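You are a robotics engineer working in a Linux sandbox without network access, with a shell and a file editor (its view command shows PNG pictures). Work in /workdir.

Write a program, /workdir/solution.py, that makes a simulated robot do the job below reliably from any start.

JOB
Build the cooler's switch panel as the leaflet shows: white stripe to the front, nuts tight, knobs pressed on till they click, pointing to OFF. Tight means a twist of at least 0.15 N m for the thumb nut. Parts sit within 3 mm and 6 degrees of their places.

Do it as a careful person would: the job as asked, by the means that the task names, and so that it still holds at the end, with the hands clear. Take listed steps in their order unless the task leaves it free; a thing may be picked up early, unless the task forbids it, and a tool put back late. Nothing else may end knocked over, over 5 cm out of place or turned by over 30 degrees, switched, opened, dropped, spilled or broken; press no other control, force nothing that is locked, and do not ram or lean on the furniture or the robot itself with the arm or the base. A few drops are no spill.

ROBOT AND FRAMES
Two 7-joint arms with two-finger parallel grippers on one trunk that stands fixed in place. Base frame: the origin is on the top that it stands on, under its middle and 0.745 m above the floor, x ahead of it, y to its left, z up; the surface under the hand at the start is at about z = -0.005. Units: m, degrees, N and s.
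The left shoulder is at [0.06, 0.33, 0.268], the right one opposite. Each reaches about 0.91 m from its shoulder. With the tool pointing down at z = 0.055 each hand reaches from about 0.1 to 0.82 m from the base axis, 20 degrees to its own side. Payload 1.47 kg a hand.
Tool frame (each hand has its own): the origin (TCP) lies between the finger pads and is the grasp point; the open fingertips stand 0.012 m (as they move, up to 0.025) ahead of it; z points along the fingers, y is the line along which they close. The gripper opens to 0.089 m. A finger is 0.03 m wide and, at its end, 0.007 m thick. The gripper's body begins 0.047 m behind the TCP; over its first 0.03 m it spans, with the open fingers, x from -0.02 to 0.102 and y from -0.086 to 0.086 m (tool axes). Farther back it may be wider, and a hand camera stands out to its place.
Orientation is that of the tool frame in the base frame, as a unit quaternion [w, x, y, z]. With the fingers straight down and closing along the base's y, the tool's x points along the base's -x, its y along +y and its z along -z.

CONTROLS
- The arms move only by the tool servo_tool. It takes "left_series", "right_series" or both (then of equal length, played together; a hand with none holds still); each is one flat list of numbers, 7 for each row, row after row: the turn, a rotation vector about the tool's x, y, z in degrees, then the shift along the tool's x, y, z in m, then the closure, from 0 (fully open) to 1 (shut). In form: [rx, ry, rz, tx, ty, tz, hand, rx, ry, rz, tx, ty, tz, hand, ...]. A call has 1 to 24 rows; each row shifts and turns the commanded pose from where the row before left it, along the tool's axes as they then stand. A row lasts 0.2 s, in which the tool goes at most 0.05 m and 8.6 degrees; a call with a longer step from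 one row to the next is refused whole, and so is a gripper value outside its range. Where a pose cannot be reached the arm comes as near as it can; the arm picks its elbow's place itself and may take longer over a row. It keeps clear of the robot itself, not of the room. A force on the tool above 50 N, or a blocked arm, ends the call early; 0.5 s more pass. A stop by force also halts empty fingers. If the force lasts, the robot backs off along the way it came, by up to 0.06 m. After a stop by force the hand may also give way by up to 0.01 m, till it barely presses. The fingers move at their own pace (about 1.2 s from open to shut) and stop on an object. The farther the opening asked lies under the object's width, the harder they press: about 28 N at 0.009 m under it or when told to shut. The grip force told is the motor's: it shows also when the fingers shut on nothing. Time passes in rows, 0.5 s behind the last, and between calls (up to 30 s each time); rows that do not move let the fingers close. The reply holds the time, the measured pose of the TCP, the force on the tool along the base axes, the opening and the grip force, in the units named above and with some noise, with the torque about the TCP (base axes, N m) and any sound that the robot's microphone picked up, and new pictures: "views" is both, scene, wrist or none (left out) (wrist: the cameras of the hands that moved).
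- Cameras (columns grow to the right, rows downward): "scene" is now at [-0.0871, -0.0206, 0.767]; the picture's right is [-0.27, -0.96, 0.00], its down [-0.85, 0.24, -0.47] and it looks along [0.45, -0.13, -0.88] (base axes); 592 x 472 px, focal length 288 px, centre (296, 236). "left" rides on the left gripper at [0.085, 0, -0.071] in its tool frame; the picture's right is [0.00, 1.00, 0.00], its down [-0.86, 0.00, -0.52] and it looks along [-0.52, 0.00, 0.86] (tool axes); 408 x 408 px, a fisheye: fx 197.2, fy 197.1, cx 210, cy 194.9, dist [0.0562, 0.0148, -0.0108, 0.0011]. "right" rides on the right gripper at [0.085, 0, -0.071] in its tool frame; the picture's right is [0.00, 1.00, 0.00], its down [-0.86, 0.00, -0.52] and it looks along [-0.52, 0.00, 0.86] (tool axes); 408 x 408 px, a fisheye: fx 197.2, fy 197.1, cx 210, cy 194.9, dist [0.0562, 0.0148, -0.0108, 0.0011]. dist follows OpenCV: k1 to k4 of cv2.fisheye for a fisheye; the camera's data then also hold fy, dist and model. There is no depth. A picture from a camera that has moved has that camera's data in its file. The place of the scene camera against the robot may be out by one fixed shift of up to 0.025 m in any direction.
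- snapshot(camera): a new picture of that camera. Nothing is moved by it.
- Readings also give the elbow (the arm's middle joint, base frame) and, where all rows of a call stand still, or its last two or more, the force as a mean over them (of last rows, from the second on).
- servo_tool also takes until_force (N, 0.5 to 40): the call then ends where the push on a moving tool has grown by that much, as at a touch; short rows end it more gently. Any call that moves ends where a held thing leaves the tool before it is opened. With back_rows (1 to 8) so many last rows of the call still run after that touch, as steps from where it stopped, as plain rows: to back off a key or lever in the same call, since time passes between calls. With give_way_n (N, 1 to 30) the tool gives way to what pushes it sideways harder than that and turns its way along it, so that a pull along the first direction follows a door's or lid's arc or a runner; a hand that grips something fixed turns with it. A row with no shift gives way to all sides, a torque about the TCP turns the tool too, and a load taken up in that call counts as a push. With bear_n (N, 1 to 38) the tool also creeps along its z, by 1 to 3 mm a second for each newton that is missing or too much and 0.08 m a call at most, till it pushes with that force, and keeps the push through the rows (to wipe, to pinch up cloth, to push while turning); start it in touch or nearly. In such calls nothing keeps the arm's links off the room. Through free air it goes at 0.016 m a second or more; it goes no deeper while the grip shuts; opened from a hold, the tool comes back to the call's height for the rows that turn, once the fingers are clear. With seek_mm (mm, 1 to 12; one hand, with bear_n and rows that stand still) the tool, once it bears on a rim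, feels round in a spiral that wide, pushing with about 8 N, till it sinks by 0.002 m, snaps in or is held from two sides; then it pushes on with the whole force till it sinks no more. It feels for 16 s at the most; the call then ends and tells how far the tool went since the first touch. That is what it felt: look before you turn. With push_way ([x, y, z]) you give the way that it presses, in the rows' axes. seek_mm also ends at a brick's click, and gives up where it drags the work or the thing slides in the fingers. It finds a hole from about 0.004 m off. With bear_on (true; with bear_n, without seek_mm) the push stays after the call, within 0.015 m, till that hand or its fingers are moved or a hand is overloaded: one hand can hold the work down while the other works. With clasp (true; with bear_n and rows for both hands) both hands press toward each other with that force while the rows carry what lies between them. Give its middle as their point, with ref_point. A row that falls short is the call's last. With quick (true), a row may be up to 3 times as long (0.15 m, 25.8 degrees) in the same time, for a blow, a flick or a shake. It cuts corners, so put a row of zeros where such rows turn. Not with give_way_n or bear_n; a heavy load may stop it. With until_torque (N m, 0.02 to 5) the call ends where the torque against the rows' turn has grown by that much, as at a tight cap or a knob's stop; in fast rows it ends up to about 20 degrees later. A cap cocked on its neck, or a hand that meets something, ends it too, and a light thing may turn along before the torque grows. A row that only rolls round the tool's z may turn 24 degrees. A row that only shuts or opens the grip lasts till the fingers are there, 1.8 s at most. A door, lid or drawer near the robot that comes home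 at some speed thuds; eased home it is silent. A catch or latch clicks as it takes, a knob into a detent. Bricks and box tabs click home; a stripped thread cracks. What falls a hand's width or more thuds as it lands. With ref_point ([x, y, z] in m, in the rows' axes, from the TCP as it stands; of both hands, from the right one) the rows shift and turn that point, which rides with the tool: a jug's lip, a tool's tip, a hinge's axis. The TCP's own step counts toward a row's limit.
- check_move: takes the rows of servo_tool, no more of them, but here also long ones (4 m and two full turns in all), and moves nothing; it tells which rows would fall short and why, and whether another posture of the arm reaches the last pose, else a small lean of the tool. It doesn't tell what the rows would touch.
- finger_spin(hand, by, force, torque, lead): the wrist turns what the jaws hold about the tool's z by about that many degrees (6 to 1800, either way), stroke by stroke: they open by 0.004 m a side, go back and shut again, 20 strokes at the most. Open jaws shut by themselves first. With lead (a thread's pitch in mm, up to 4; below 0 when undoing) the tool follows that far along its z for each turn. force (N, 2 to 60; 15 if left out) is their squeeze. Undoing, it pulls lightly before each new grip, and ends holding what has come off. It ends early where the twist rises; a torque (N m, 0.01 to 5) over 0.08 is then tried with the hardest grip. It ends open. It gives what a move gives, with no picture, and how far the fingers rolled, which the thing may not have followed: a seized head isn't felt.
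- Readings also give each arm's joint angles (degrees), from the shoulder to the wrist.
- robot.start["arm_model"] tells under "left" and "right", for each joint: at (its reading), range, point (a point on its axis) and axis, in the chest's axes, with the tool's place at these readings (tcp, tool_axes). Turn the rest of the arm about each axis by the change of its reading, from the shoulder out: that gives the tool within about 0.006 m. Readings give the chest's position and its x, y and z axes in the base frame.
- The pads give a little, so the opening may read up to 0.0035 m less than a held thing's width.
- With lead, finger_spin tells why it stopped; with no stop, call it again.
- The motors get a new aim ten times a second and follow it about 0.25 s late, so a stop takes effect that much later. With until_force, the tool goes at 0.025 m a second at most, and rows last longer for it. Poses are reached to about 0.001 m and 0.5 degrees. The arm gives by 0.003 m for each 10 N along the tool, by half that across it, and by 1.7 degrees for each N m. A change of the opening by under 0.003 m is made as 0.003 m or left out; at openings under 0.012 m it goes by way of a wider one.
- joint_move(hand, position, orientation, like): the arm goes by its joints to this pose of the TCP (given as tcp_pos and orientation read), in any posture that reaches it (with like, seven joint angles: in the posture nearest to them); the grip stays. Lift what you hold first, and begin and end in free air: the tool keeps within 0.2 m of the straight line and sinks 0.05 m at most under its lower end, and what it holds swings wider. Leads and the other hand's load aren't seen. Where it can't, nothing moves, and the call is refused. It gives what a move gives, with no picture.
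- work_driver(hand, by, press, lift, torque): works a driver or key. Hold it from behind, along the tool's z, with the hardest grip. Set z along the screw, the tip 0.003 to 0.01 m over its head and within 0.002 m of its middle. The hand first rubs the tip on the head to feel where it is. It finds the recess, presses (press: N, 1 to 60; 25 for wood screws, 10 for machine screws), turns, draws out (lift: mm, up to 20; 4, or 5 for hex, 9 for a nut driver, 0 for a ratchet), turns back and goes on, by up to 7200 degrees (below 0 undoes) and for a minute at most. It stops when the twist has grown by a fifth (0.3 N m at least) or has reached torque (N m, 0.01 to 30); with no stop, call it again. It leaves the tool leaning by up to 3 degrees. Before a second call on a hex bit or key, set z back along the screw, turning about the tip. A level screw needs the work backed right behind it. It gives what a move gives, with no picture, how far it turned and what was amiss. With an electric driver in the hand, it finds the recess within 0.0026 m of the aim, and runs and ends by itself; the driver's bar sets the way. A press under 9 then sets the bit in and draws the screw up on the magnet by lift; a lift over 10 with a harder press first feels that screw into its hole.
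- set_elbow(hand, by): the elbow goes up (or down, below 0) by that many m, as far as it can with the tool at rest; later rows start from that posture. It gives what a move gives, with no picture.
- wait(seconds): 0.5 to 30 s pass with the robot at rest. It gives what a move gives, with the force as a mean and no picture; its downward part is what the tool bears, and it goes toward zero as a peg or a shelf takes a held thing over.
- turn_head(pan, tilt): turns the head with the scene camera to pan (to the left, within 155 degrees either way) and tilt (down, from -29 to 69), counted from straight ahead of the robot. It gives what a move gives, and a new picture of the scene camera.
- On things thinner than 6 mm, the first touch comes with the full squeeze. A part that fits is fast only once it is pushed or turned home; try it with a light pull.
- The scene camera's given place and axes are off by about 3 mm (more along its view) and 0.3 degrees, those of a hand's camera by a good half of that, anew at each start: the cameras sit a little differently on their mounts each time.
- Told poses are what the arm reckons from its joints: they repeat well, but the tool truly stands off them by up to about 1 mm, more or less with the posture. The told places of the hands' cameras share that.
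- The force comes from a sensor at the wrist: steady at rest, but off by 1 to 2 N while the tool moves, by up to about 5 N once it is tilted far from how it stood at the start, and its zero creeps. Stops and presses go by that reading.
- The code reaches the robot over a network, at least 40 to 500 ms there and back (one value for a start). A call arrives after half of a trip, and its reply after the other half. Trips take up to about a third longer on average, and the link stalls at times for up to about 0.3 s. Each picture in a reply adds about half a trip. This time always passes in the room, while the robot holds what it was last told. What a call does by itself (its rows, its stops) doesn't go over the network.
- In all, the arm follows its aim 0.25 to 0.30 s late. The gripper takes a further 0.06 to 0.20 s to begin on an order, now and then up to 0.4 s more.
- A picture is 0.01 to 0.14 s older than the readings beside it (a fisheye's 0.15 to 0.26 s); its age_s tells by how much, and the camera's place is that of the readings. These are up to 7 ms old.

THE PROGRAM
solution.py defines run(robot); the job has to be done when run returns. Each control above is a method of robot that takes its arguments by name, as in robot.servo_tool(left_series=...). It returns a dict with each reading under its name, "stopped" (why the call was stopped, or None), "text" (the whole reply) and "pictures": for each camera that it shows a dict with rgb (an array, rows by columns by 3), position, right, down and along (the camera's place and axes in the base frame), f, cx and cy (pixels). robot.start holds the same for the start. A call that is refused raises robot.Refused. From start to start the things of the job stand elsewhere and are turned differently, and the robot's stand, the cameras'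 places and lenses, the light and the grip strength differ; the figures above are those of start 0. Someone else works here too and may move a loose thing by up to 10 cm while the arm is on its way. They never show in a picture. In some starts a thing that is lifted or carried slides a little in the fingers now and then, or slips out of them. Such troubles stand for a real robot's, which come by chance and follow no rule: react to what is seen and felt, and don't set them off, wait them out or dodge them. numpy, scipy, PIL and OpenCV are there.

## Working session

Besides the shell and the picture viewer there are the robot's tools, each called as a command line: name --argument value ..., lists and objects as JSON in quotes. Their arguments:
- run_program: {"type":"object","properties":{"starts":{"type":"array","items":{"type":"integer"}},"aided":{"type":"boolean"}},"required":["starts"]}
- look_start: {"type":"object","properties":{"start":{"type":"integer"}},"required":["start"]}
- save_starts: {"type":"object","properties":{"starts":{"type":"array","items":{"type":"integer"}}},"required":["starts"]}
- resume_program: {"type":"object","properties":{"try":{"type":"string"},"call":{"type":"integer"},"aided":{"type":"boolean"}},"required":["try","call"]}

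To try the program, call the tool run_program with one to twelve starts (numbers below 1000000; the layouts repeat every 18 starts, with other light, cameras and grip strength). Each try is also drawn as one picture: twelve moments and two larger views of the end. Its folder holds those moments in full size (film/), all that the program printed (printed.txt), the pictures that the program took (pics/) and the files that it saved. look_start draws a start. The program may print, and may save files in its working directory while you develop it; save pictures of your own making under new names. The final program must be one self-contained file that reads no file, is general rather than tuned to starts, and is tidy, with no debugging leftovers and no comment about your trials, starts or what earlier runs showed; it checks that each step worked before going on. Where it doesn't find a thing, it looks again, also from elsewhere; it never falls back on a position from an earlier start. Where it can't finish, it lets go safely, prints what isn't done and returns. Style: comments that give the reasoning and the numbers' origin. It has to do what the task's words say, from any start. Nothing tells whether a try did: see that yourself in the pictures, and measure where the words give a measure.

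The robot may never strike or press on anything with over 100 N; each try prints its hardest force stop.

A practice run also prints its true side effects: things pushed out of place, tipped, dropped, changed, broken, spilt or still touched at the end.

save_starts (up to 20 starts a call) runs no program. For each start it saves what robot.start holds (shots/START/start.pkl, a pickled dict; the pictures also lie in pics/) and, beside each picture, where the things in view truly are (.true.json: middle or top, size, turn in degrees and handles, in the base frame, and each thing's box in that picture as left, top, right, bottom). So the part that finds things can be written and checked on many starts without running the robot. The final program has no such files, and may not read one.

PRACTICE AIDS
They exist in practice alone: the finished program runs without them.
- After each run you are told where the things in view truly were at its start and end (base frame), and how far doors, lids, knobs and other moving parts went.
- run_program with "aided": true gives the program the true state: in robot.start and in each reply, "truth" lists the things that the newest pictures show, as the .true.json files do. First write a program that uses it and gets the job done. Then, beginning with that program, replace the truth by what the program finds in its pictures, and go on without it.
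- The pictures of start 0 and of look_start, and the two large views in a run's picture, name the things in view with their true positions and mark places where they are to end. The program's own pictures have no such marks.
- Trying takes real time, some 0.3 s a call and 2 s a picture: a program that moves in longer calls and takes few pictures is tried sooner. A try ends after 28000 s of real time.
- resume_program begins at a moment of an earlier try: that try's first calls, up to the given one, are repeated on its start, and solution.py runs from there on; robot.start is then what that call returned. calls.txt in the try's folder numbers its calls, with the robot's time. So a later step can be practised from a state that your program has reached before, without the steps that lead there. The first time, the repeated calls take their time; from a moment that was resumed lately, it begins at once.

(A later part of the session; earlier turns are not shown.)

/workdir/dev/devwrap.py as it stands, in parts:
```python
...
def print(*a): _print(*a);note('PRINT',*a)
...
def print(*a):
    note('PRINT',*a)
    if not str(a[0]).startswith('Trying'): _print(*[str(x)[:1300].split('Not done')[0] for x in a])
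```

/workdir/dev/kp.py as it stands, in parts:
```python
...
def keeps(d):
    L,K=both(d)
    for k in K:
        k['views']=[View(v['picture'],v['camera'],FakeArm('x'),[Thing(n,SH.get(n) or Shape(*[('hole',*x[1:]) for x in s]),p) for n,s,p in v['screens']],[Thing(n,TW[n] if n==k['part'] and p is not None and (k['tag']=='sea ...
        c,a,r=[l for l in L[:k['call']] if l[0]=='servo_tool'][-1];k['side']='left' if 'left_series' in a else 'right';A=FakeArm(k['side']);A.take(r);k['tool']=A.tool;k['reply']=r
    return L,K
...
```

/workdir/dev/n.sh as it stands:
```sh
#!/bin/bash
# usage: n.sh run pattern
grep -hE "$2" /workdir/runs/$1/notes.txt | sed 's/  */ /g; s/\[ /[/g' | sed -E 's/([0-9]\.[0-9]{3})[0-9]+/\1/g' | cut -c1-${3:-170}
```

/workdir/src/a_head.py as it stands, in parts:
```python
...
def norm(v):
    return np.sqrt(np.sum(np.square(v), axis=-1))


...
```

run_program --starts '[92,93,94,95,96,97,98,99,100,101,102,103]' --aided true

```text
start 92: the program ran to its end; ended at 1371 s after 665 calls; force stops 0; side effects: none; picture: runs/023_start92/film.png
truly, at the start (base frame, m): blue switch middle [0.317, -0.023, 0.017], turned -24.0 degrees; black switch middle [0.102, -0.02, 0.017], turned 111.0 degrees; yellow switch middle [0.251, -0.09, 0.017], turned 142.0 degrees; capacitor middle [0.217, 0.027, 0.007], turned -56.0 degrees; pilot lamp middle [0.477, -0.074, 0.012], turned 146.0 degrees; fuse holder middle [0.062, 0.082, 0.013], turned 163.0 degrees; face plate middle [0.455, -0.193, 0.01], turned -51.0 degrees; thumb nut middle [0.617, -0.29, 0.004], turned -55.0 degrees; thumb nut middle [0.691, -0.326, 0.004], turned 13.0 degrees; pointer knob middle [0.565, -0.388, 0.006], turned 4.0 degrees; pointer knob middle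 [0.455, -0.547, 0.006], turned -97.0 degrees; pointer knob middle [0.536, -0.586, 0.006], turned -27.0 degrees; panel leaflet middle [0.575, 0.007, 0.129], turned -48.0 degrees; panel chassis middle [0.37, -0.259, 0.027], turned -47.0 degrees
truly, at the end (base frame, m): blue switch middle [0.325, -0.204, 0.028], turned -47.0 degrees; black switch middle [0.373, -0.257, 0.028], turned -47.0 degrees; yellow switch middle [0.422, -0.31, 0.028], turned -47.0 degrees; pilot lamp middle [0.346, -0.233, 0.023], turned -141.0 degrees; fuse holder middle [0.395, -0.286, 0.024], turned 55.0 degrees; face plate middle [0.371, -0.259, 0.021], turned -47.0 degrees; thumb nut middle [0.278, -0.159, 0.041], turned -22.0 degrees; thumb nut middle [0.463, -0.36, 0.041], turned -10.0 degrees; pointer knob middle [0.322, -0.207, 0.046], turned -47.0 degrees; pointer knob middle [0.37, -0.26, 0.046], turned -46.0 degrees; pointer knob middle [0.419, -0.313, 0.046], turned -47.0 degrees
The panel is built.

start 93: the program ran to its end; ended at 1103 s after 675 calls; force stops 0; side effects: none; picture: runs/023_start93/film.png
truly, at the start (base frame, m): blue switch middle [0.194, -0.023, 0.011], turned 48.0 degrees; black switch middle [0.076, -0.133, 0.011], turned -100.0 degrees; yellow switch middle [0.207, -0.107, 0.011], turned -114.0 degrees; capacitor middle [0.214, 0.064, 0.001], turned 65.0 degrees; pilot lamp middle [0.062, 0.117, 0.006], turned 142.0 degrees; fuse holder middle [0.108, -0.183, 0.007], turned 173.0 degrees; face plate middle [0.383, -0.138, 0.004], turned -54.0 degrees; thumb nut middle [0.52, -0.285, -0.002], turned 50.0 degrees; thumb nut middle [0.636, -0.382, -0.002], turned 13.0 degrees; pointer knob middle [0.576, -0.359,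 0.0], turned -48.0 degrees; pointer knob middle [0.429, -0.54, 0.0], turned -61.0 degrees; pointer knob middle [0.603, -0.487, 0.0], turned -61.0 degrees; panel leaflet middle [0.55, -0.024, 0.124], turned -39.0 degrees; panel chassis middle [0.355, -0.258, 0.021], turned -49.0 degrees
truly, at the end (base frame, m): blue switch middle [0.312, -0.202, 0.022], turned -49.0 degrees; black switch middle [0.359, -0.256, 0.022], turned -49.0 degrees; yellow switch middle [0.406, -0.311, 0.022], turned -49.0 degrees; pilot lamp middle [0.333, -0.231, 0.017], turned 3.0 degrees; fuse holder middle [0.379, -0.285, 0.018], turned -175.0 degrees; face plate middle [0.356, -0.259, 0.015], turned -49.0 degrees; thumb nut middle [0.445, -0.362, 0.035], turned 19.0 degrees; thumb nut middle [0.266, -0.155, 0.035], turned 44.0 degrees; pointer knob middle [0.356, -0.258, 0.04], turned -49.0 degrees; pointer knob middle [0.308, -0.204, 0.04], turned -49.0 degrees; pointer knob middle [0.403, -0.313, 0.04], turned -49.0 degrees
The panel is built.

start 94: the program ran to its end; ended at 1028 s after 636 calls; force stops 0; side effects: none; picture: runs/023_start94/film.png
truly, at the start (base frame, m): blue switch middle [0.179, 0.083, 0.018], turned -139.0 degrees; black switch middle [0.116, 0.154, 0.018], turned -136.0 degrees; yellow switch middle [0.21, -0.009, 0.018], turned -131.0 degrees; capacitor middle [0.238, 0.066, 0.009], turned -154.0 degrees; pilot lamp middle [0.315, 0.007, 0.014], turned -64.0 degrees; fuse holder middle [0.274, 0.183, 0.014], turned 157.0 degrees; face plate middle [0.42, -0.138, 0.011], turned -30.0 degrees; thumb nut middle [0.568, -0.288, 0.005], turned 26.0 degrees; thumb nut middle [0.607, -0.251, 0.005], turned 81.0 degrees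; pointer knob middle [0.422, -0.395, 0.007], turned -4.0 degrees; pointer knob middle [0.525, -0.431, 0.007], turned -66.0 degrees; pointer knob middle [0.595, -0.492, 0.007], turned -63.0 degrees; panel leaflet middle [0.574, 0.027, 0.131], turned -45.0 degrees; panel chassis middle [0.331, -0.209, 0.029], turned -44.0 degrees
truly, at the end (base frame, m): blue switch middle [0.283, -0.158, 0.029], turned -44.0 degrees; black switch middle [0.334, -0.208, 0.029], turned -44.0 degrees; yellow switch middle [0.386, -0.258, 0.029], turned -44.0 degrees; pilot lamp middle [0.305, -0.185, 0.025], turned -50.0 degrees; fuse holder middle [0.358, -0.235, 0.025], turned 54.0 degrees; face plate middle [0.332, -0.21, 0.022], turned -44.0 degrees; thumb nut middle [0.233, -0.116, 0.042], turned 65.0 degrees; thumb nut middle [0.431, -0.305, 0.042], turned 85.0 degrees; pointer knob middle [0.383, -0.26, 0.047], turned -44.0 degrees; pointer knob middle [0.28, -0.161, 0.047], turned -43.0 degrees; pointer knob middle [0.331, -0.211, 0.047], turned -43.0 degrees
The panel is built.

start 95: the program ran to its end; ended at 1741 s after 848 calls; force stops 0; side effects: none; picture: runs/023_start95/film.png
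truly, at the start (base frame, m): blue switch middle [0.226, 0.052, 0.02], turned -90.0 degrees; black switch middle [0.052, 0.129, 0.02], turned 44.0 degrees; yellow switch middle [0.131, -0.166, 0.02], turned 58.0 degrees; capacitor middle [0.313, 0.038, 0.01], turned 8.0 degrees; pilot lamp middle [0.093, -0.089, 0.015], turned -160.0 degrees; fuse holder middle [0.339, -0.153, 0.016], turned -149.0 degrees; face plate middle [0.481, -0.149, 0.013], turned -42.0 degrees; thumb nut middle [0.552, -0.352, 0.007], turned 39.0 degrees; thumb nut middle [0.584, -0.304, 0.007], turned 38.0 degrees; pointer knob middle [0.393, -0.401, 0.009], turned -11.0 degrees; pointer knob middle [0.464, -0.454, 0.009], turned -76.0 degrees; pointer knob middle [0.629, -0.525, 0.009], turned -66.0 degrees; panel leaflet middle [0.599, -0.014, 0.133], turned -44.0 degrees; panel chassis middle [0.329, -0.227, 0.03], turned -44.0 degrees
truly, at the end (base frame, m): blue switch middle [0.281, -0.174, 0.031], turned -44.0 degrees; black switch middle [0.333, -0.224, 0.031], turned -44.0 degrees; yellow switch middle [0.384, -0.274, 0.031], turned -44.0 degrees; pilot lamp middle [0.304, -0.202, 0.026], turned -114.0 degrees; fuse holder middle [0.356, -0.251, 0.027], turned -72.0 degrees; face plate middle [0.331, -0.226, 0.024], turned -44.0 degrees; thumb nut middle [0.429, -0.322, 0.044], turned -160.0 degrees; thumb nut middle [0.232, -0.132, 0.044], turned 74.0 degrees; pointer knob middle [0.382, -0.277, 0.049], turned -44.0 degrees; pointer knob middle [0.279, -0.177, 0.049], turned -44.0 degrees; pointer knob middle [0.33, -0.227, 0.049], turned -44.0 degrees
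The panel is built.

start 96: the program ran to its end; ended at 1298 s after 660 calls; force stops 0; side effects: none; picture: runs/023_start96/film.png
truly, at the start (base frame, m): blue switch middle [0.224, 0.191, 0.014], turned -86.0 degrees; black switch middle [0.355, 0.261, 0.014], turned -76.0 degrees; yellow switch middle [0.138, 0.161, 0.014], turned -99.0 degrees; capacitor middle [0.323, 0.046, 0.005], turned 68.0 degrees; pilot lamp middle [0.174, 0.096, 0.01], turned 120.0 degrees; fuse holder middle [0.21, 0.295, 0.01], turned -9.0 degrees; face plate middle [0.414, -0.22, 0.007], turned 88.0 degrees; thumb nut middle [0.331, -0.333, 0.001], turned 43.0 degrees; thumb nut middle [0.341, -0.425, 0.001], turned 7.0 degrees; pointer knob middle [0.133, -0.235, 0.003], turned -55.0 degrees; pointer knob middle [0.276, -0.391, 0.003], turned -147.0 degrees; pointer knob middle [0.256, -0.457, 0.003], turned -107.0 degrees; panel leaflet middle [0.576, -0.115, 0.127], turned -94.0 degrees; panel chassis middle [0.243, -0.093, 0.025], turned -94.0 degrees
truly, at the end (base frame, m): pilot lamp middle [0.246, -0.057, 0.021], turned 116.0 degrees; fuse holder middle [0.241, -0.129, 0.021], turned 17.0 degrees; face plate middle [0.243, -0.093, 0.018], turned -94.0 degrees; thumb nut middle [0.253, 0.044, 0.038], turned 29.0 degrees; thumb nut middle [0.234, -0.23, 0.038], turned 60.0 degrees; pointer knob middle [0.239, -0.164, 0.043], turned -94.0 degrees; pointer knob middle [0.248, -0.021, 0.043], turned -94.0 degrees; pointer knob middle [0.243, -0.093, 0.043], turned -94.0 degrees
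The panel is built.

start 97: the program ran to its end; ended at 1345 s after 683 calls; force stops 0; side effects: none; picture: runs/023_start97/film.png
truly, at the start (base frame, m): blue switch middle [0.022, -0.089, 0.015], turned -43.0 degrees; yellow switch middle [0.086, -0.118, 0.015], turned -10.0 degrees; capacitor middle [0.319, -0.29, 0.006], turned -122.0 degrees; pilot lamp middle [0.047, 0.226, 0.011], turned 18.0 degrees; fuse holder middle [0.043, -0.159, 0.011], turned -118.0 degrees; face plate middle [0.368, -0.086, 0.008], turned -27.0 degrees; thumb nut middle [0.5, -0.24, 0.002], turned 50.0 degrees; thumb nut middle [0.586, -0.334, 0.002], turned 70.0 degrees; pointer knob middle [0.402, -0.337, 0.004], turned 19.0 degrees; pointer knob middle [0.51, -0.378, 0.004], turned 177.0 degrees; pointer knob middle [0.656, -0.353, 0.004], turned -13.0 degrees; panel leaflet middle [0.542, 0.015, 0.128], turned -40.0 degrees; panel chassis middle [0.281, -0.163, 0.026], turned -44.0 degrees
truly, at the end (base frame, m): blue switch middle [0.231, -0.11, 0.026], turned -44.0 degrees; black switch middle [0.283, -0.16, 0.026], turned -44.0 degrees; yellow switch middle [0.336, -0.21, 0.026], turned -44.0 degrees; pilot lamp middle [0.255, -0.137, 0.022], turned -175.0 degrees; fuse holder middle [0.307, -0.187, 0.022], turned -41.0 degrees; face plate middle [0.282, -0.163, 0.019], turned -44.0 degrees; thumb nut middle [0.182, -0.067, 0.039], turned 115.0 degrees; thumb nut middle [0.38, -0.257, 0.039], turned 78.0 degrees; pointer knob middle [0.333, -0.213, 0.045], turned -44.0 degrees; pointer knob middle [0.229, -0.112, 0.045], turned -43.0 degrees; pointer knob middle [0.281, -0.163, 0.045], turned -44.0 degrees
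The panel is built.

start 98: the program ran to its end; ended at 1154 s after 689 calls; force stops 0; side effects: none; picture: runs/023_start98/film.png
truly, at the start (base frame, m): blue switch middle [0.359, 0.391, 0.012], turned 47.0 degrees; black switch middle [0.162, 0.44, 0.012], turned 173.0 degrees; yellow switch middle [0.403, 0.27, 0.012], turned -14.0 degrees; capacitor middle [0.342, 0.45, 0.003], turned 11.0 degrees; pilot lamp middle [0.477, 0.165, 0.008], turned 112.0 degrees; fuse holder middle [0.133, 0.128, 0.008], turned -65.0 degrees; face plate middle [0.384, 0.049, 0.005], turned -75.0 degrees; thumb nut middle [0.501, -0.079, -0.001], turned -28.0 degrees; thumb nut middle [0.394, -0.161, -0.001], turned -7.0 degrees; pointer knob middle [0.216, -0.174, 0.001], turned -79.0 degrees; pointer knob middle [0.321, -0.217, 0.001], turned 140.0 degrees; pointer knob middle [0.432, -0.257, 0.001], turned -111.0 degrees; panel leaflet middle [0.617, 0.13, 0.125], turned -83.0 degrees; panel chassis middle [0.286, 0.084, 0.023], turned -83.0 degrees
truly, at the end (base frame, m): pilot lamp middle [0.282, 0.119, 0.019], turned 118.0 degrees; fuse holder middle [0.291, 0.047, 0.019], turned -58.0 degrees; face plate middle [0.287, 0.083, 0.016], turned -83.0 degrees; thumb nut middle [0.27, 0.219, 0.036], turned 0.0 degrees; thumb nut middle [0.303, -0.053, 0.036], turned -12.0 degrees; pointer knob middle [0.287, 0.083, 0.041], turned -82.0 degrees; pointer knob middle [0.295, 0.012, 0.041], turned -83.0 degrees; pointer knob middle [0.278, 0.154, 0.041], turned -83.0 degrees
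The panel is built.

start 99: the program ran to its end; ended at 1103 s after 639 calls; force stops 0; side effects: none; picture: runs/023_start99/film.png
truly, at the start (base frame, m): blue switch middle [0.366, 0.585, 0.017], turned -97.0 degrees; black switch middle [0.432, 0.639, 0.017], turned -93.0 degrees; yellow switch middle [0.234, 0.47, 0.017], turned -70.0 degrees; capacitor middle [0.26, 0.792, 0.008], turned -136.0 degrees; pilot lamp middle [0.466, 0.328, 0.013], turned 112.0 degrees; fuse holder middle [0.475, 0.384, 0.013], turned -177.0 degrees; face plate middle [0.406, 0.317, 0.01], turned -96.0 degrees; thumb nut middle [0.459, 0.138, 0.004], turned -13.0 degrees; thumb nut middle [0.35, 0.005, 0.004], turned -41.0 degrees; pointer knob middle [0.184, 0.174, 0.006], turned -81.0 degrees; pointer knob middle [0.108, 0.032, 0.006], turned -163.0 degrees; pointer knob middle [0.13, -0.051, 0.006], turned -103.0 degrees; panel leaflet middle [0.606, 0.245, 0.13], turned -96.0 degrees; panel chassis middle [0.274, 0.278, 0.028], turned -96.0 degrees
truly, at the end (base frame, m): blue switch middle [0.286, 0.35, 0.028], turned -96.0 degrees; black switch middle [0.279, 0.278, 0.028], turned -96.0 degrees; yellow switch middle [0.272, 0.206, 0.028], turned -96.0 degrees; pilot lamp middle [0.278, 0.315, 0.024], turned 167.0 degrees; fuse holder middle [0.271, 0.243, 0.024], turned -152.0 degrees; face plate middle [0.275, 0.279, 0.021], turned -96.0 degrees; thumb nut middle [0.261, 0.142, 0.041], turned -119.0 degrees; thumb nut middle [0.289, 0.415, 0.041], turned 35.0 degrees; pointer knob middle [0.282, 0.35, 0.047], turned -96.0 degrees; pointer knob middle [0.275, 0.278, 0.047], turned -95.0 degrees; pointer knob middle [0.268, 0.207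, 0.047], turned -94.0 degrees
The panel is built.

start 100: the program ran to its end; ended at 1193 s after 676 calls; force stops 0; side effects: none; picture: runs/023_start100/film.png
truly, at the start (base frame, m): blue switch middle [0.411, 0.52, 0.017], turned -122.0 degrees; black switch middle [0.667, 0.468, 0.017], turned 90.0 degrees; yellow switch middle [0.448, 0.461, 0.017], turned 12.0 degrees; capacitor middle [0.497, 0.328, 0.007], turned -92.0 degrees; pilot lamp middle [0.727, 0.302, 0.012], turned 130.0 degrees; fuse holder middle [0.795, 0.311, 0.013], turned 115.0 degrees; face plate middle [0.421, 0.12, 0.01], turned 54.0 degrees; thumb nut middle [0.253, 0.071, 0.004], turned -77.0 degrees; thumb nut middle [0.235, -0.05, 0.004], turned -43.0 degrees; pointer knob middle [0.137, 0.184, 0.006], turned -100.0 degrees; pointer knob middle [0.065, 0.116, 0.006], turned -164.0 degrees; pointer knob middle [0.151, 0.047, 0.006], turned -148.0 degrees; panel leaflet middle [0.583, 0.035, 0.129], turned -133.0 degrees; panel chassis middle [0.344, 0.258, 0.027], turned -133.0 degrees
truly, at the end (base frame, m): black switch middle [0.347, 0.255, 0.028], turned -133.0 degrees; yellow switch middle [0.298, 0.203, 0.028], turned -133.0 degrees; pilot lamp middle [0.37, 0.284, 0.023], turned 147.0 degrees; fuse holder middle [0.32, 0.232, 0.024], turned 11.0 degrees; face plate middle [0.345, 0.259, 0.021], turned -133.0 degrees; thumb nut middle [0.251, 0.159, 0.041], turned -68.0 degrees; thumb nut middle [0.439, 0.358, 0.041], turned 20.0 degrees; pointer knob middle [0.344, 0.258, 0.046], turned -133.0 degrees; pointer knob middle [0.295, 0.206, 0.046], turned -133.0 degrees; pointer knob middle [0.394, 0.311, 0.046], turned -133.0 degrees
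The panel is built.

start 101: the program ran to its end; ended at 997 s after 619 calls; force stops 0; side effects: none; picture: runs/023_start101/film.png
truly, at the start (base frame, m): blue switch middle [0.225, -0.033, 0.014], turned 67.0 degrees; black switch middle [0.245, 0.101, 0.014], turned -34.0 degrees; yellow switch middle [0.275, -0.253, 0.014], turned 10.0 degrees; capacitor middle [0.199, -0.214, 0.005], turned -117.0 degrees; fuse holder middle [0.153, -0.01, 0.01], turned 91.0 degrees; face plate middle [0.461, -0.178, 0.007], turned -54.0 degrees; thumb nut middle [0.563, -0.345, 0.001], turned 16.0 degrees; thumb nut middle [0.697, -0.399, 0.001], turned 75.0 degrees; pointer knob middle [0.507, -0.41, 0.003], turned 9.0 degrees; pointer knob middle [0.629, -0.432, 0.003], turned -90.0 degrees; pointer knob middle [0.509, -0.566, 0.003], turned -96.0 degrees; panel leaflet middle [0.565, 0.017, 0.127], turned -44.0 degrees; panel chassis middle [0.377, -0.239, 0.025], turned -47.0 degrees
truly, at the end (base frame, m): blue switch middle [0.331, -0.183, 0.025], turned -47.0 degrees; black switch middle [0.379, -0.236, 0.025], turned -47.0 degrees; yellow switch middle [0.428, -0.289, 0.025], turned -47.0 degrees; pilot lamp middle [0.352, -0.212, 0.021], turned 12.0 degrees; fuse holder middle [0.401, -0.265, 0.021], turned 74.0 degrees; face plate middle [0.377, -0.238, 0.018], turned -47.0 degrees; thumb nut middle [0.283, -0.138, 0.038], turned 47.0 degrees; thumb nut middle [0.47, -0.339, 0.038], turned 76.0 degrees; pointer knob middle [0.328, -0.186, 0.043], turned -47.0 degrees; pointer knob middle [0.425, -0.292, 0.043], turned -47.0 degrees; pointer knob middle [0.376, -0.239, 0.043], turned -47.0 degrees
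The panel is built.

start 102: the program ran to its end; ended at 1720 s after 1015 calls; force stops 0; side effects: none; picture: runs/023_start102/film.png
truly, at the start (base frame, m): blue switch middle [0.669, 0.385, 0.019], turned -156.0 degrees; black switch middle [0.727, 0.412, 0.019], turned -118.0 degrees; yellow switch middle [0.603, 0.275, 0.019], turned -137.0 degrees; capacitor middle [0.594, 0.365, 0.01], turned -22.0 degrees; pilot lamp middle [0.571, 0.45, 0.015], turned 90.0 degrees; fuse holder middle [0.52, 0.383, 0.015], turned -39.0 degrees; face plate middle [0.439, 0.123, 0.012], turned -133.0 degrees; thumb nut middle [0.282, -0.016, 0.006], turned -35.0 degrees; thumb nut middle [0.173, -0.069, 0.006], turned -42.0 degrees; pointer knob middle [0.166, 0.123, 0.008], turned -94.0 degrees; pointer knob middle [0.14, 0.033, 0.008], turned 141.0 degrees; pointer knob middle [0.086, -0.031, 0.008], turned -140.0 degrees; panel leaflet middle [0.592, 0.013, 0.132], turned -135.0 degrees; panel chassis middle [0.353, 0.244, 0.03], turned -137.0 degrees
truly, at the end (base frame, m): pilot lamp middle [0.379, 0.26, 0.023], turned 153.0 degrees; fuse holder middle [0.328, 0.219, 0.026], turned -24.0 degrees; face plate middle [0.353, 0.244, 0.023], turned -137.0 degrees; thumb nut middle [0.453, 0.338, 0.043], turned 9.0 degrees; thumb nut middle [0.254, 0.15, 0.043], turned -70.0 degrees; pointer knob middle [0.406, 0.293, 0.048], turned -136.0 degrees; pointer knob middle [0.354, 0.244, 0.048], turned -136.0 degrees; pointer knob middle [0.301, 0.195, 0.048], turned -137.0 degrees
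The panel is built.

start 103: the program ran to its end; ended at 1253 s after 645 calls; force stops 0; side effects: none; picture: runs/023_start103/film.png
truly, at the start (base frame, m): blue switch middle [0.164, 0.297, 0.013], turned -164.0 degrees; black switch middle [0.313, 0.464, 0.013], turned 145.0 degrees; yellow switch middle [0.144, 0.115, 0.013], turned -96.0 degrees; capacitor middle [0.295, 0.172, 0.003], turned -91.0 degrees; pilot lamp middle [0.385, -0.063, 0.008], turned 102.0 degrees; fuse holder middle [0.405, 0.235, 0.009], turned 96.0 degrees; face plate middle [0.33, -0.041, 0.006], turned -90.0 degrees; thumb nut middle [0.38, -0.258, 0.0], turned 10.0 degrees; thumb nut middle [0.364, -0.367, 0.0], turned 19.0 degrees; pointer knob middle [0.172, -0.179, 0.002], turned -38.0 degrees; pointer knob middle [0.276, -0.283, 0.002], turned -161.0 degrees; pointer knob middle [0.232, -0.403, 0.002], turned -42.0 degrees; panel leaflet middle [0.549, -0.074, 0.125], turned -88.0 degrees; panel chassis middle [0.251, -0.015, 0.023], turned -91.0 degrees
truly, at the end (base frame, m): pilot lamp middle [0.253, 0.02, 0.019], turned -169.0 degrees; fuse holder middle [0.251, -0.052, 0.02], turned 5.0 degrees; face plate middle [0.252, -0.016, 0.017], turned -91.0 degrees; thumb nut middle [0.254, 0.121, 0.037], turned 62.0 degrees; thumb nut middle [0.249, -0.153, 0.037], turned 67.0 degrees; pointer knob middle [0.251, -0.017, 0.042], turned -91.0 degrees; pointer knob middle [0.253, 0.056, 0.042], turned -90.0 degrees; pointer knob middle [0.25, -0.088, 0.042], turned -90.0 degrees
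The panel is built.
```

```bash
cd /workdir; ls runs/023_start102 runs/023_start102/film | head -40; dev/n.sh 023_start102 "lamp|PRINT|face plate" 190 | grep -v cand | head -60
```

```text
runs/023_start102:
calls.txt
film
film.png
log.pkl
notes.txt
pics
printed.txt
solution.py

runs/023_start102/film:
00_0s.png
01_40s.png
02_118s.png
03_172s.png
04_272s.png
05_398s.png
06_615s.png
07_850s.png
08_1055s.png
09_1231s.png
10_1518s.png
11_1720s.png
[52/86#27] found face plate 0.513 <[438. 123.6 -1.9] y-132.6 l0.0> T[1.1 -0.7 0.9 y-0.4 l0]
[52/190#27] found pilot lamp 0.708 <[570.5 448.9 -1.9] y0.0 l0.0> T[0.5 1.1 0.9 y90.0 l0]
[256/342#147] PLAN pilot lamp left 101.7 True <[0. 0. 40.1] y30.0 l180.0> [-10. 18. -3. 113. 1. 49. 16.] [21. -19. -10. 155. -5. 43. 58.]
[266/348#153] measure pilot lamp 2 0.638 0 <[570.4 449.2 -2.3] y0.0 l0.0> 0.500 0 T[0.6 0.8 1.3 y90.0 l0]
[273/352#158] grip pilot lamp 0.012 [0.485 0.493 1.298] [0.3 0.3 -0.1]
[297/372#176] sits pilot lamp 0.829 4.068e-14 T[0.8 0.1 1.1 y89.8 l0]
[349/408#212] PRINT Trying again: the capacitor is not seen to sit in its place.
[504/542#290] PLAN face plate right 20.2 True <[0. 0. 30.4] y180.0 l180.0> [47. 29. 3. 96. -2. 55. 4.] [63. 40. 0. 78. -0. 62. 20.]
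[524/555#302] measure face plate 2 0.460 0 <[439. 123.3 -2.8] y-132.6 l0.0> 1.402 0.017 T[0.1 -0.3 1.8 y-0.4 l0]
[532/560#307] grip face plate 0.058 [0.315 -0.278 0.792] [0.4 0.1 0.8]
[570/628#319] PRINT Trying again: the face plate stops 3 mm too high.
[587/651#331] PLAN face plate left 60.17 True <[0. 0. 30.4] y180.0 l180.0> [24. 2. 6. 135. -0. 44. 77.] [17. -23. -0. 159. -0. 44. 60.]
[607/664#343] measure face plate 2 0.453 0 <[434.1 118.3 -2.6] y-133.0 l0.0> 1.15 0.430 T[1.0 -0.4 1.6 y0.0 l0]
[615/669#348] grip face plate 0.058 [-0.486 0.927 0.688] [1.2 0.2 0.4]
[643/711#362] PRINT Trying again: the face plate stops 3 mm too high.
[658/731#373] PLAN face plate left 89.61 True <[0. 0. 30.4] y-0.0 l180.0> [27. 2. 2. 134. -0. 44. -103.] [17. -23. -0. 159. -0. 44. -120.]
[680/746#384] measure face plate 2 0.498 0 <[435.1 118.7 -2.9] y-132.6 l0.0> 1.574 0.015 T[0.9 0.2 1.9 y0.6 l0]
[688/752#389] grip face plate 0.058 [-0.033 -0.469 0.542] [0.1 0.5 0.7]
[707/787#399] PRINT Trying again: the face plate stops 3 mm too high.
[723/806#409] PLAN face plate right 134.3 True <[30. 0. 30.4] y180.0 l180.0> [47. 23. 4. 106. -2. 51. 4.] [65. 34. -2. 88. 1. 58. 20.]
[744/820#422] measure face plate 2 0.454 0 <[435. 117.9 -2.6] y-132.4 l0.0> 0.847 0.162 T[1.0 0.1 1.6 y0.4 l0]
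[752/826#427] grip face plate 0.058 [0.484 -0.034 0.485] [0. 0.1 0. ]
[788/891#440] PRINT Trying again: the face plate stops 7 mm too high.
[807/915#453] PLAN face plate right 143.2 True <[-2.3 0. 33.6] y-180.0 l165.0> [47. 48. 5. 63. -3. 84. 4.] [61. 61. -1. 41. 5. 93. 17.]
[823/926#464] measure face plate 2 0.458 0 <[434.4 117.8 -2.9] y-132.6 l0.0> 1.184 0.003 T[0.6 0.1 1.9 y-0.4 l0]
[832/932#469] grip face plate 0.058 [-0.016 -0.252 -0.209] [-0.1 0.2 -0.2]
[858/971#483] PRINT Trying again: the face plate stops 3 mm too high.
[870/987#492] PLAN face plate left 187.5 True <[30. 0. 30.4] y180.0 l180.0> [32. 1. 2. 135. -0. 43. 81.] [17. -26. 5. 161. 3. 45. 63.]
[893/1003#505] measure face plate 2 0.450 0 <[434.4 116.1 -2.2] y-132.6 l0.0> 1.073 0.035 T[1.7 0.8 1.2 y0.6 l0]
[901/1008#510] grip face plate 0.058 [-0.817 0.068 0.027] [0.2 0.8 1.3]
[936/1055#529] sits face plate 0.643 -3.438e-14 T[-0.5 -0.6 0.9 y-0.5 l2]
[1717/2062#1015] PRINT The panel is built.
```

View /workdir/runs/023_start102/film.png

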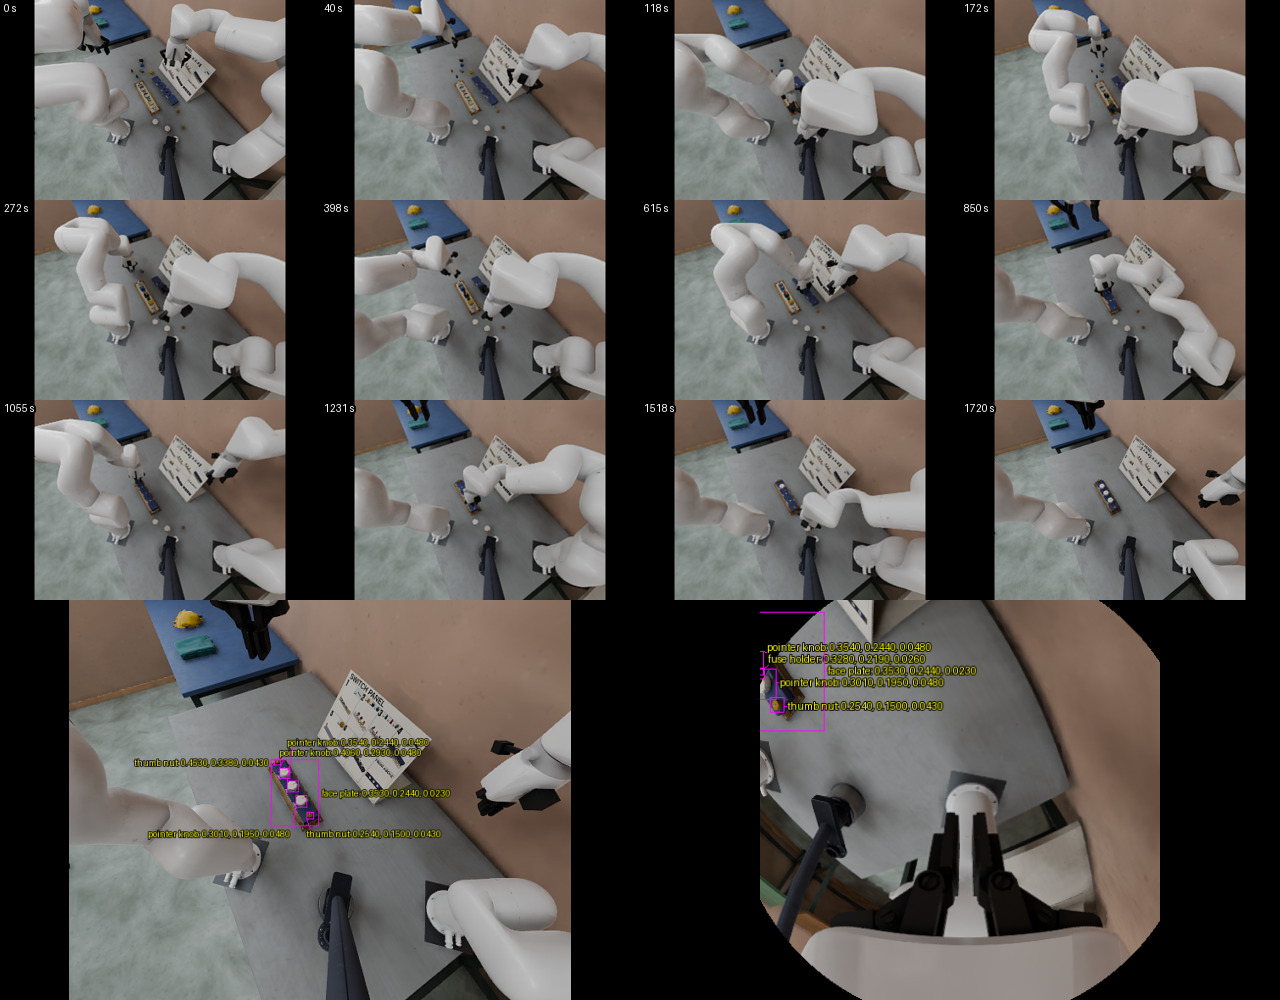

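```bash
cd /workdir; dev/n.sh 023_start102 "." 200 | awk -F'#' '{split($2,a,"]"); if (a[1]>=176 && a[1]<=320) print}' | grep -vE "sweep|cand" | cut -c1-170 | head -90; cat dev/kp.py; cd dev; cat > t60.py <<'EOF'
from kp import *
L,K=keeps(sys.argv[1]);last={}
for i,(n,k,r) in enumerate(L):
    for t in r.get('truth') or []:
        if t['name'] in sys.argv[2:]:
            s=(tuple((np.array(t['centre'])*1000).round()),t.get('tilt'))
            if t['name'] not in last or norm(np.subtract(s[0],last[t['name']][0]))>1.5 or abs(s[1]-last[t['name']][1])>2:
                print(i,t['name'],[int(x) for x in s[0]],s[1],t['yaw']);last[t['name']]=s
EOF
python t60.py 023_start102 'pilot lamp' capacitor 'blue switch'
```

```text
[297/372#176] sits pilot lamp 0.829 4.068e-14 T[0.8 0.1 1.1 y89.8 l0]
[297/372#176] PLAN capacitor left 67.7 True <[0. 0. 36.5] y-0.0 l180.0> [-8. 19. 4. 111. -2. 50. -24.] [13. -9. -12. 146. -3. 42. 47.]
[301/375#178] move left [0.592 0.365 0.118] [-8. 19. 4. 111. -2. 50. -24.] off 1.251
[306/378#182] measure capacitor 2 0.530 0 <[592.7 365.1 -2.6] y-21.7 l0.0> 0.708 0.290 T[1.3 -0.1 1.6 y-0.3 l0]
[313/381#187] grip capacitor 0.035 [0.515 -0.395 -0.19 ] [0.6 0.4 0.4]
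[317/385#189] move left [0.431 0.318 0.118] [13. -9. -12. 146. -3. 42. 47.] off 1.216
[322/390#193] seat 2 0.759 <[-0.1 0.1 0.2] y0.0 l0.0>
[331/396#201] settled [0.377 0.161 -0.225] 0.263 0.059
[333/398#202] touch 3 [0.085 0.152 -0.474] [0.3 0.2 0.4] T[1.6 1.3 1.3 y-0.3 l0]
[341/403#208] sits capacitor 0.191 5.894e-14 T[1.7 1.5 0.9 y-0.2 l0]
[343/404#209] move left [0.425 0.265 0.146] [10. -25. -0. 166. -0. 14. 95.] off 1.9
[348/407#211] move left [0.377 0.411 0.146] [-14. -21. -0. 152. -0. 49. -65.] off 0.7
[349/408#212] PRINT Trying again: the capacitor is not seen to sit in its place.
[352/410#213] move left [0.482 0.334 0.187] [-1. -6. -0. 131. -0. 55. -125.] off 2.22
[357/413#215] move left [0.403 0.343 0.172] [-2. -21. -0. 147. -0. 53. 62.] off 2
[361/415#217] move left [0.399 0.275 0.172] [9. -21. -0. 147. -0. 53. 143.] off 1.914
[366/418#219] move left [0.387 0.331 0.194] [-0. -39. -0. 161. -0. 43. -9.] off 0.6
[367/449#220] found capacitor 0.478 <[438.7 326.4 21.8] y33.8 l96.5> T[1.9 0.8 -11.8 y9.2 l0]
[367/450#220] PLAN capacitor right 170.4 False <[-23.4 0.4 16.9] y178.2 l98.5> [66. 46. -6. 72. -1. 47. 20.] [47. -13. 19. 155. 15. 23. -20.]
[401/465#222] move left [0.301 0.329 0.580] [0. -22. 0. 75. 0. 127. -8.] off 0.4
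[403/466#223] move right [0.409 0.299 0.118] [66. 46. -6. 72. -1. 47. 20.] off 1.882
[407/469#227] measure capacitor 2 0.220 0 <[439.8 328.8 21.8] y33.5 l96.5> 2.655 0.288 T[0.8 -1.7 -11.8 y9.5 l0]
[415/473#232] grip capacitor 0.036 [1.687 -0.025 -2.358 ] [2. -1.8 2.9]
[419/478#234] move right [0.223 0.026 0.118] [47. -13. 19. 155. 15. 23. -20.] off 0.6
[427/484#242] settled [0.202 0.841 0.059] 0.228 0.106
[430/486#243] touch 3 [1.199 0.192 3.294] [0. -0.4 0.4] T[1.6 5.0 -13.5 y10.7 l26]
[433/488#245] PLAN capacitor left 224.7 False <[-22.2 0.4 18.4] y-1.3 l113.5> [69. 13. 7. 120. -17. 74. -22.] [102. 31. -11. 111. -60. 77. 141.]
[437/490#247] move right [0.244 -0.277 0.322] [16. -58. 0. 144. 0. 94. -20.] off 0.2
[439/491#248] move left [0.263 0.071 0.148] [56. -3. 9. 135. -20. 73. -32.] off 3.623
[440/492#249] move left [0.208 -0.024 0.118] [69. 13. 7. 120. -17. 74. -22.] off 2.052
[445/497#253] measure capacitor 2 0.697 0 <[228.8 45.9 -1.6] y73.0 l0.0> 10.93 179.2 T[1.2 -0.9 0.6 y0.0 l0]
[445/497#253] PLAN capacitor left 115.6 True <[0. 0. 36.5] y180.0 l180.0> [56. -17. 4. 154. 2. 43. -49.] [13. -9. -11. 146. -3. 42. -133.]
[449/498#255] move right [0.335 -0.188 0.310] [27. -33. 0. 133. 0. 80. -19.] off 0.55
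[450/499#256] move right [0.360 -0.149 0.295] [31. -25. 0. 130. 0. 75. -19.] off 0.4
[451/500#257] move left [0.228 0.045 0.118] [56. -17. 4. 154. 2. 43. -49.] off 1.2
[457/504#261] measure capacitor 2 0.639 0 <[229.1 45.8 -2. ] y72.6 l0.0> 0.486 0.381 T[0.9 -0.8 1.0 y0.4 l0]
[464/508#266] grip capacitor 0.035 [-0.733 -0.77 -0.614] [0.9 0.1 0.4]
[469/511#268] move left [0.431 0.318 0.118] [13. -9. -11. 146. -3. 42. -133.] off 0.3
[474/517#272] seat 2 0.759 <[-1.7 -0.8 0. ] y-0.1 l0.0>
[477/519#276] settled [-0.079 0.127 0.108] 0.256 0.007
[479/521#277] touch 3 [-0.829 -0.142 7.991] [0.6 0.2 0.6] T[-0.0 -0.1 0.9 y-0.2 l0]
[483/526#278] touch 8 [-0.129 0.257 -0.108] [1.6 -0.2 0.9] T[0.2 -0.5 1.0 y-0.3 l0]
[490/532#284] sits capacitor 0.040 4.923e-14 T[0.0 -0.2 0.9 y-0.2 l0]
[497/535#285] move left [0.510 0.332 0.159] [-0. -10. -0. 151. -0. 14. 114.] off 2.6
[500/537#287] move left [0.518 0.255 0.187] [9. -11. -0. 146. -0. 20. 105.] off 1.1
[503/540#289] move left [0.400 0.307 0.175] [4. -33. -0. 161. -0. 37. 110.] off 0.4
[504/542#290] PLAN face plate right 20.2 True <[0. 0. 30.4] y180.0 l180.0> [47. 29. 3. 96. -2. 55. 4.] [63. 40. 0. 78. -0. 62. 20.]
[508/545#291] move left [0.301 0.315 0.580] [4. -22. 0. 75. 0. 127. 110.] off 3.4
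[510/546#292] move right [0.351 0.245 0.118] [63. 40. 0. 78. -0. 62. 20.] off 1.669
[516/550#296] seat 2 0.836 <[1.1 0.1 -0.3] y0.2 l0.0>
[519/551#298] move right [0.438 0.123 0.118] [47. 29. 3. 96. -2. 55. 4.] off 1.34
[524/555#302] measure face plate 2 0.460 0 <[439. 123.3 -2.8] y-132.6 l0.0> 1.402 0.017 T[0.1 -0.3 1.8 y-0.4 l0]
[532/560#307] grip face plate 0.058 [0.315 -0.278 0.792] [0.4 0.1 0.8]
[536/565#309] move right [0.351 0.245 0.118] [63. 40. 0. 78. -0. 62. 20.] off 1.269
[541/571#314] settled [-0.174 0.113 0.319] 0.227 -0.159
[544/574#315] touch 3 [-0.430 0.341 18.580] [0.3 -0.2 -0.3] T[0.3 0.3 1.5 y-0.4 l0]
[552/589#317] touch 8 [0.669 1.341 3.280] [-0.8 -1.7 8.9] T[1.1 0.2 -2.2 y-0.4 l2]
[569/627#318] seek [2.769 0.041 2.580] [-3.2 1.4 6.1] None T[0.5 -0.0 -1.5 y-0.1 l1]
[570/628#319] PRINT Trying again: the face plate stops 3 mm too high.
from rp import *
SH={p.name:p.shape for p in all_parts()};SH.update(chassis=CHASSIS,mast=MAST,pillar=PILLAR,footplate=FOOTPLATE)
BODY=[(n,pose(s*[1,1,0])) for n in ('footplate','pillar') for s in SHOULDER.values()]+[('mast',pose())]
PT={p.name:p for p in all_parts()}
for k in PT: PT[k].shape=SH[k]
TW={p.name:p.shape for p in all_parts()}
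def keeps(d):
    L,K=both(d)
    for k in K:
        k['views']=[View(v['picture'],v['camera'],FakeArm('x'),[Thing(n,SH.get(n) or Shape(*[('hole',*x[1:]) for x in s]),p) for n,s,p in v['screens']],[Thing(n,TW[n] if n==k['part'] and p is not None and (k['tag']=='search' or norm((p-k.get('prior',k['at']))[:3,3])>0.015) else SH[n],p) for n,p in v['neighbours']+(BODY if v['neighbours'] and v['neighbours'][-1][0]!='mast' else [])],v['centres'],v['radii']) for v in k['views']]
        c,a,r=[l for l in L[:k['call']] if l[0]=='servo_tool'][-1];k['side']='left' if 'left_series' in a else 'right';A=FakeArm(k['side']);A.take(r);k['tool']=A.tool;k['reply']=r
    return L,K
def crop(v,P,s=3,n=300):
    uv=v.project(P);M=np.array([[s,0,n/2-uv[0]*s],[0,s,n/2-uv[1]*s]]);return cv2.warpAffine(np.ascontiguousarray(v.picture['rgb']),M,(n,n),flags=cv2.INTER_CUBIC),M
def drawn(v,shape,T,s=3,n=300):
    im,M=crop(v,apply(T,shape.middle),s,n)
    for q in borders(v,shape,T)[1]@M[:,:2].T+M[:,2]: cv2.circle(im,tuple(np.rint(q).astype(int)),1,(255,0,255),-1)
    return im
def true_at(L,call,name,near=None):
    for l in L[:call][::-1]:
        c=[t for t in truths([l]) if t['name']==name]
        if c: return min(c,key=lambda t:norm(t['centre']-near) if near is not None else 0)
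0 blue switch [669, 385, 19] 0 -156.0
0 capacitor [594, 365, 10] 0 -22.0
0 pilot lamp [571, 450, 15] 0 90.0
96 blue switch [668, 385, 104] 0 -156.0
98 blue switch [407, 290, 105] 0 -137.0
101 blue switch [343, 232, 104] 0 -137.0
102 blue switch [407, 290, 104] 0 -137.0
106 blue switch [406, 289, 42] 0 -137.0
111 blue switch [407, 290, 30] 0 -137.0
158 pilot lamp [570, 450, 96] 0 90.0
159 pilot lamp [377, 268, 96] 1 103.0
162 pilot lamp [314, 209, 96] 0 103.0
163 pilot lamp [377, 267, 96] 0 103.0
165 pilot lamp [378, 269, 96] 1 103.0
167 pilot lamp [378, 268, 38] 0 102.0
169 pilot lamp [378, 268, 26] 0 103.0
187 capacitor [593, 366, 93] 0 -22.0
188 capacitor [431, 319, 94] 0 43.0
191 capacitor [367, 261, 93] 0 43.0
192 capacitor [432, 320, 93] 0 44.0
196 capacitor [433, 319, 34] 0 43.0
197 capacitor [431, 320, 34] 0 44.0
198 capacitor [433, 320, 35] 0 43.0
201 capacitor [433, 320, 21] 0 43.0
232 blue switch [394, 280, 92] 17 -137.0
232 capacitor [422, 311, 97] 2 43.0
232 pilot lamp [368, 260, 78] 17 104.0
233 blue switch [410, 292, 34] 20 -134.0
233 capacitor [227, 38, 93] 26 73.0
233 pilot lamp [374, 264, 26] 45 117.0
235 capacitor [228, 40, 93] 26 73.0
237 capacitor [228, 39, 25] 26 73.0
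242 capacitor [229, 40, 13] 26 73.0
243 capacitor [230, 45, 10] 0 73.0
266 capacitor [229, 44, 93] 0 72.0
267 capacitor [431, 319, 93] 0 43.0
270 capacitor [494, 378, 92] 1 43.0
271 capacitor [431, 318, 93] 0 43.0
273 capacitor [432, 320, 94] 1 43.0
275 capacitor [432, 321, 34] 0 43.0
276 capacitor [431, 320, 29] 0 43.0
277 capacitor [432, 320, 21] 0 43.0
315 blue switch [408, 291, 34] 16 -136.0
315 pilot lamp [374, 263, 25] 49 118.0
316 blue switch [409, 292, 35] 13 -136.0
316 pilot lamp [374, 264, 25] 53 120.0
317 blue switch [409, 291, 36] 8 -137.0
317 pilot lamp [376, 261, 25] 57 134.0
319 blue switch [408, 289, 34] 17 -137.0
319 capacitor [434, 319, 21] 0 43.0
319 pilot lamp [378, 259, 23] 69 144.0
437 blue switch [408, 291, 34] 18 -136.0
438 blue switch [410, 289, 34] 16 -125.0
481 blue switch [408, 291, 36] 10 -127.0
483 blue switch [409, 290, 34] 19 -127.0
522 blue switch [407, 290, 34] 14 -131.0
522 pilot lamp [376, 259, 23] 68 142.0
555 capacitor [432, 320, 21] 0 43.0
582 pilot lamp [377, 261, 23] 68 142.0
590 blue switch [406, 291, 35] 12 -132.0
617 blue switch [406, 290, 35] 9 -136.0
632 blue switch [406, 290, 30] 0 -136.0
674 pilot lamp [376, 260, 24] 69 143.0
684 pilot lamp [377, 260, 23] 78 156.0
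809 capacitor [433, 318, 21] 0 43.0
839 blue switch [408, 290, 30] 0 -137.0
864 capacitor [434, 319, 20] 0 43.0
876 capacitor [435, 320, 21] 0 43.0
924 pilot lamp [378, 261, 23] 75 153.0
```

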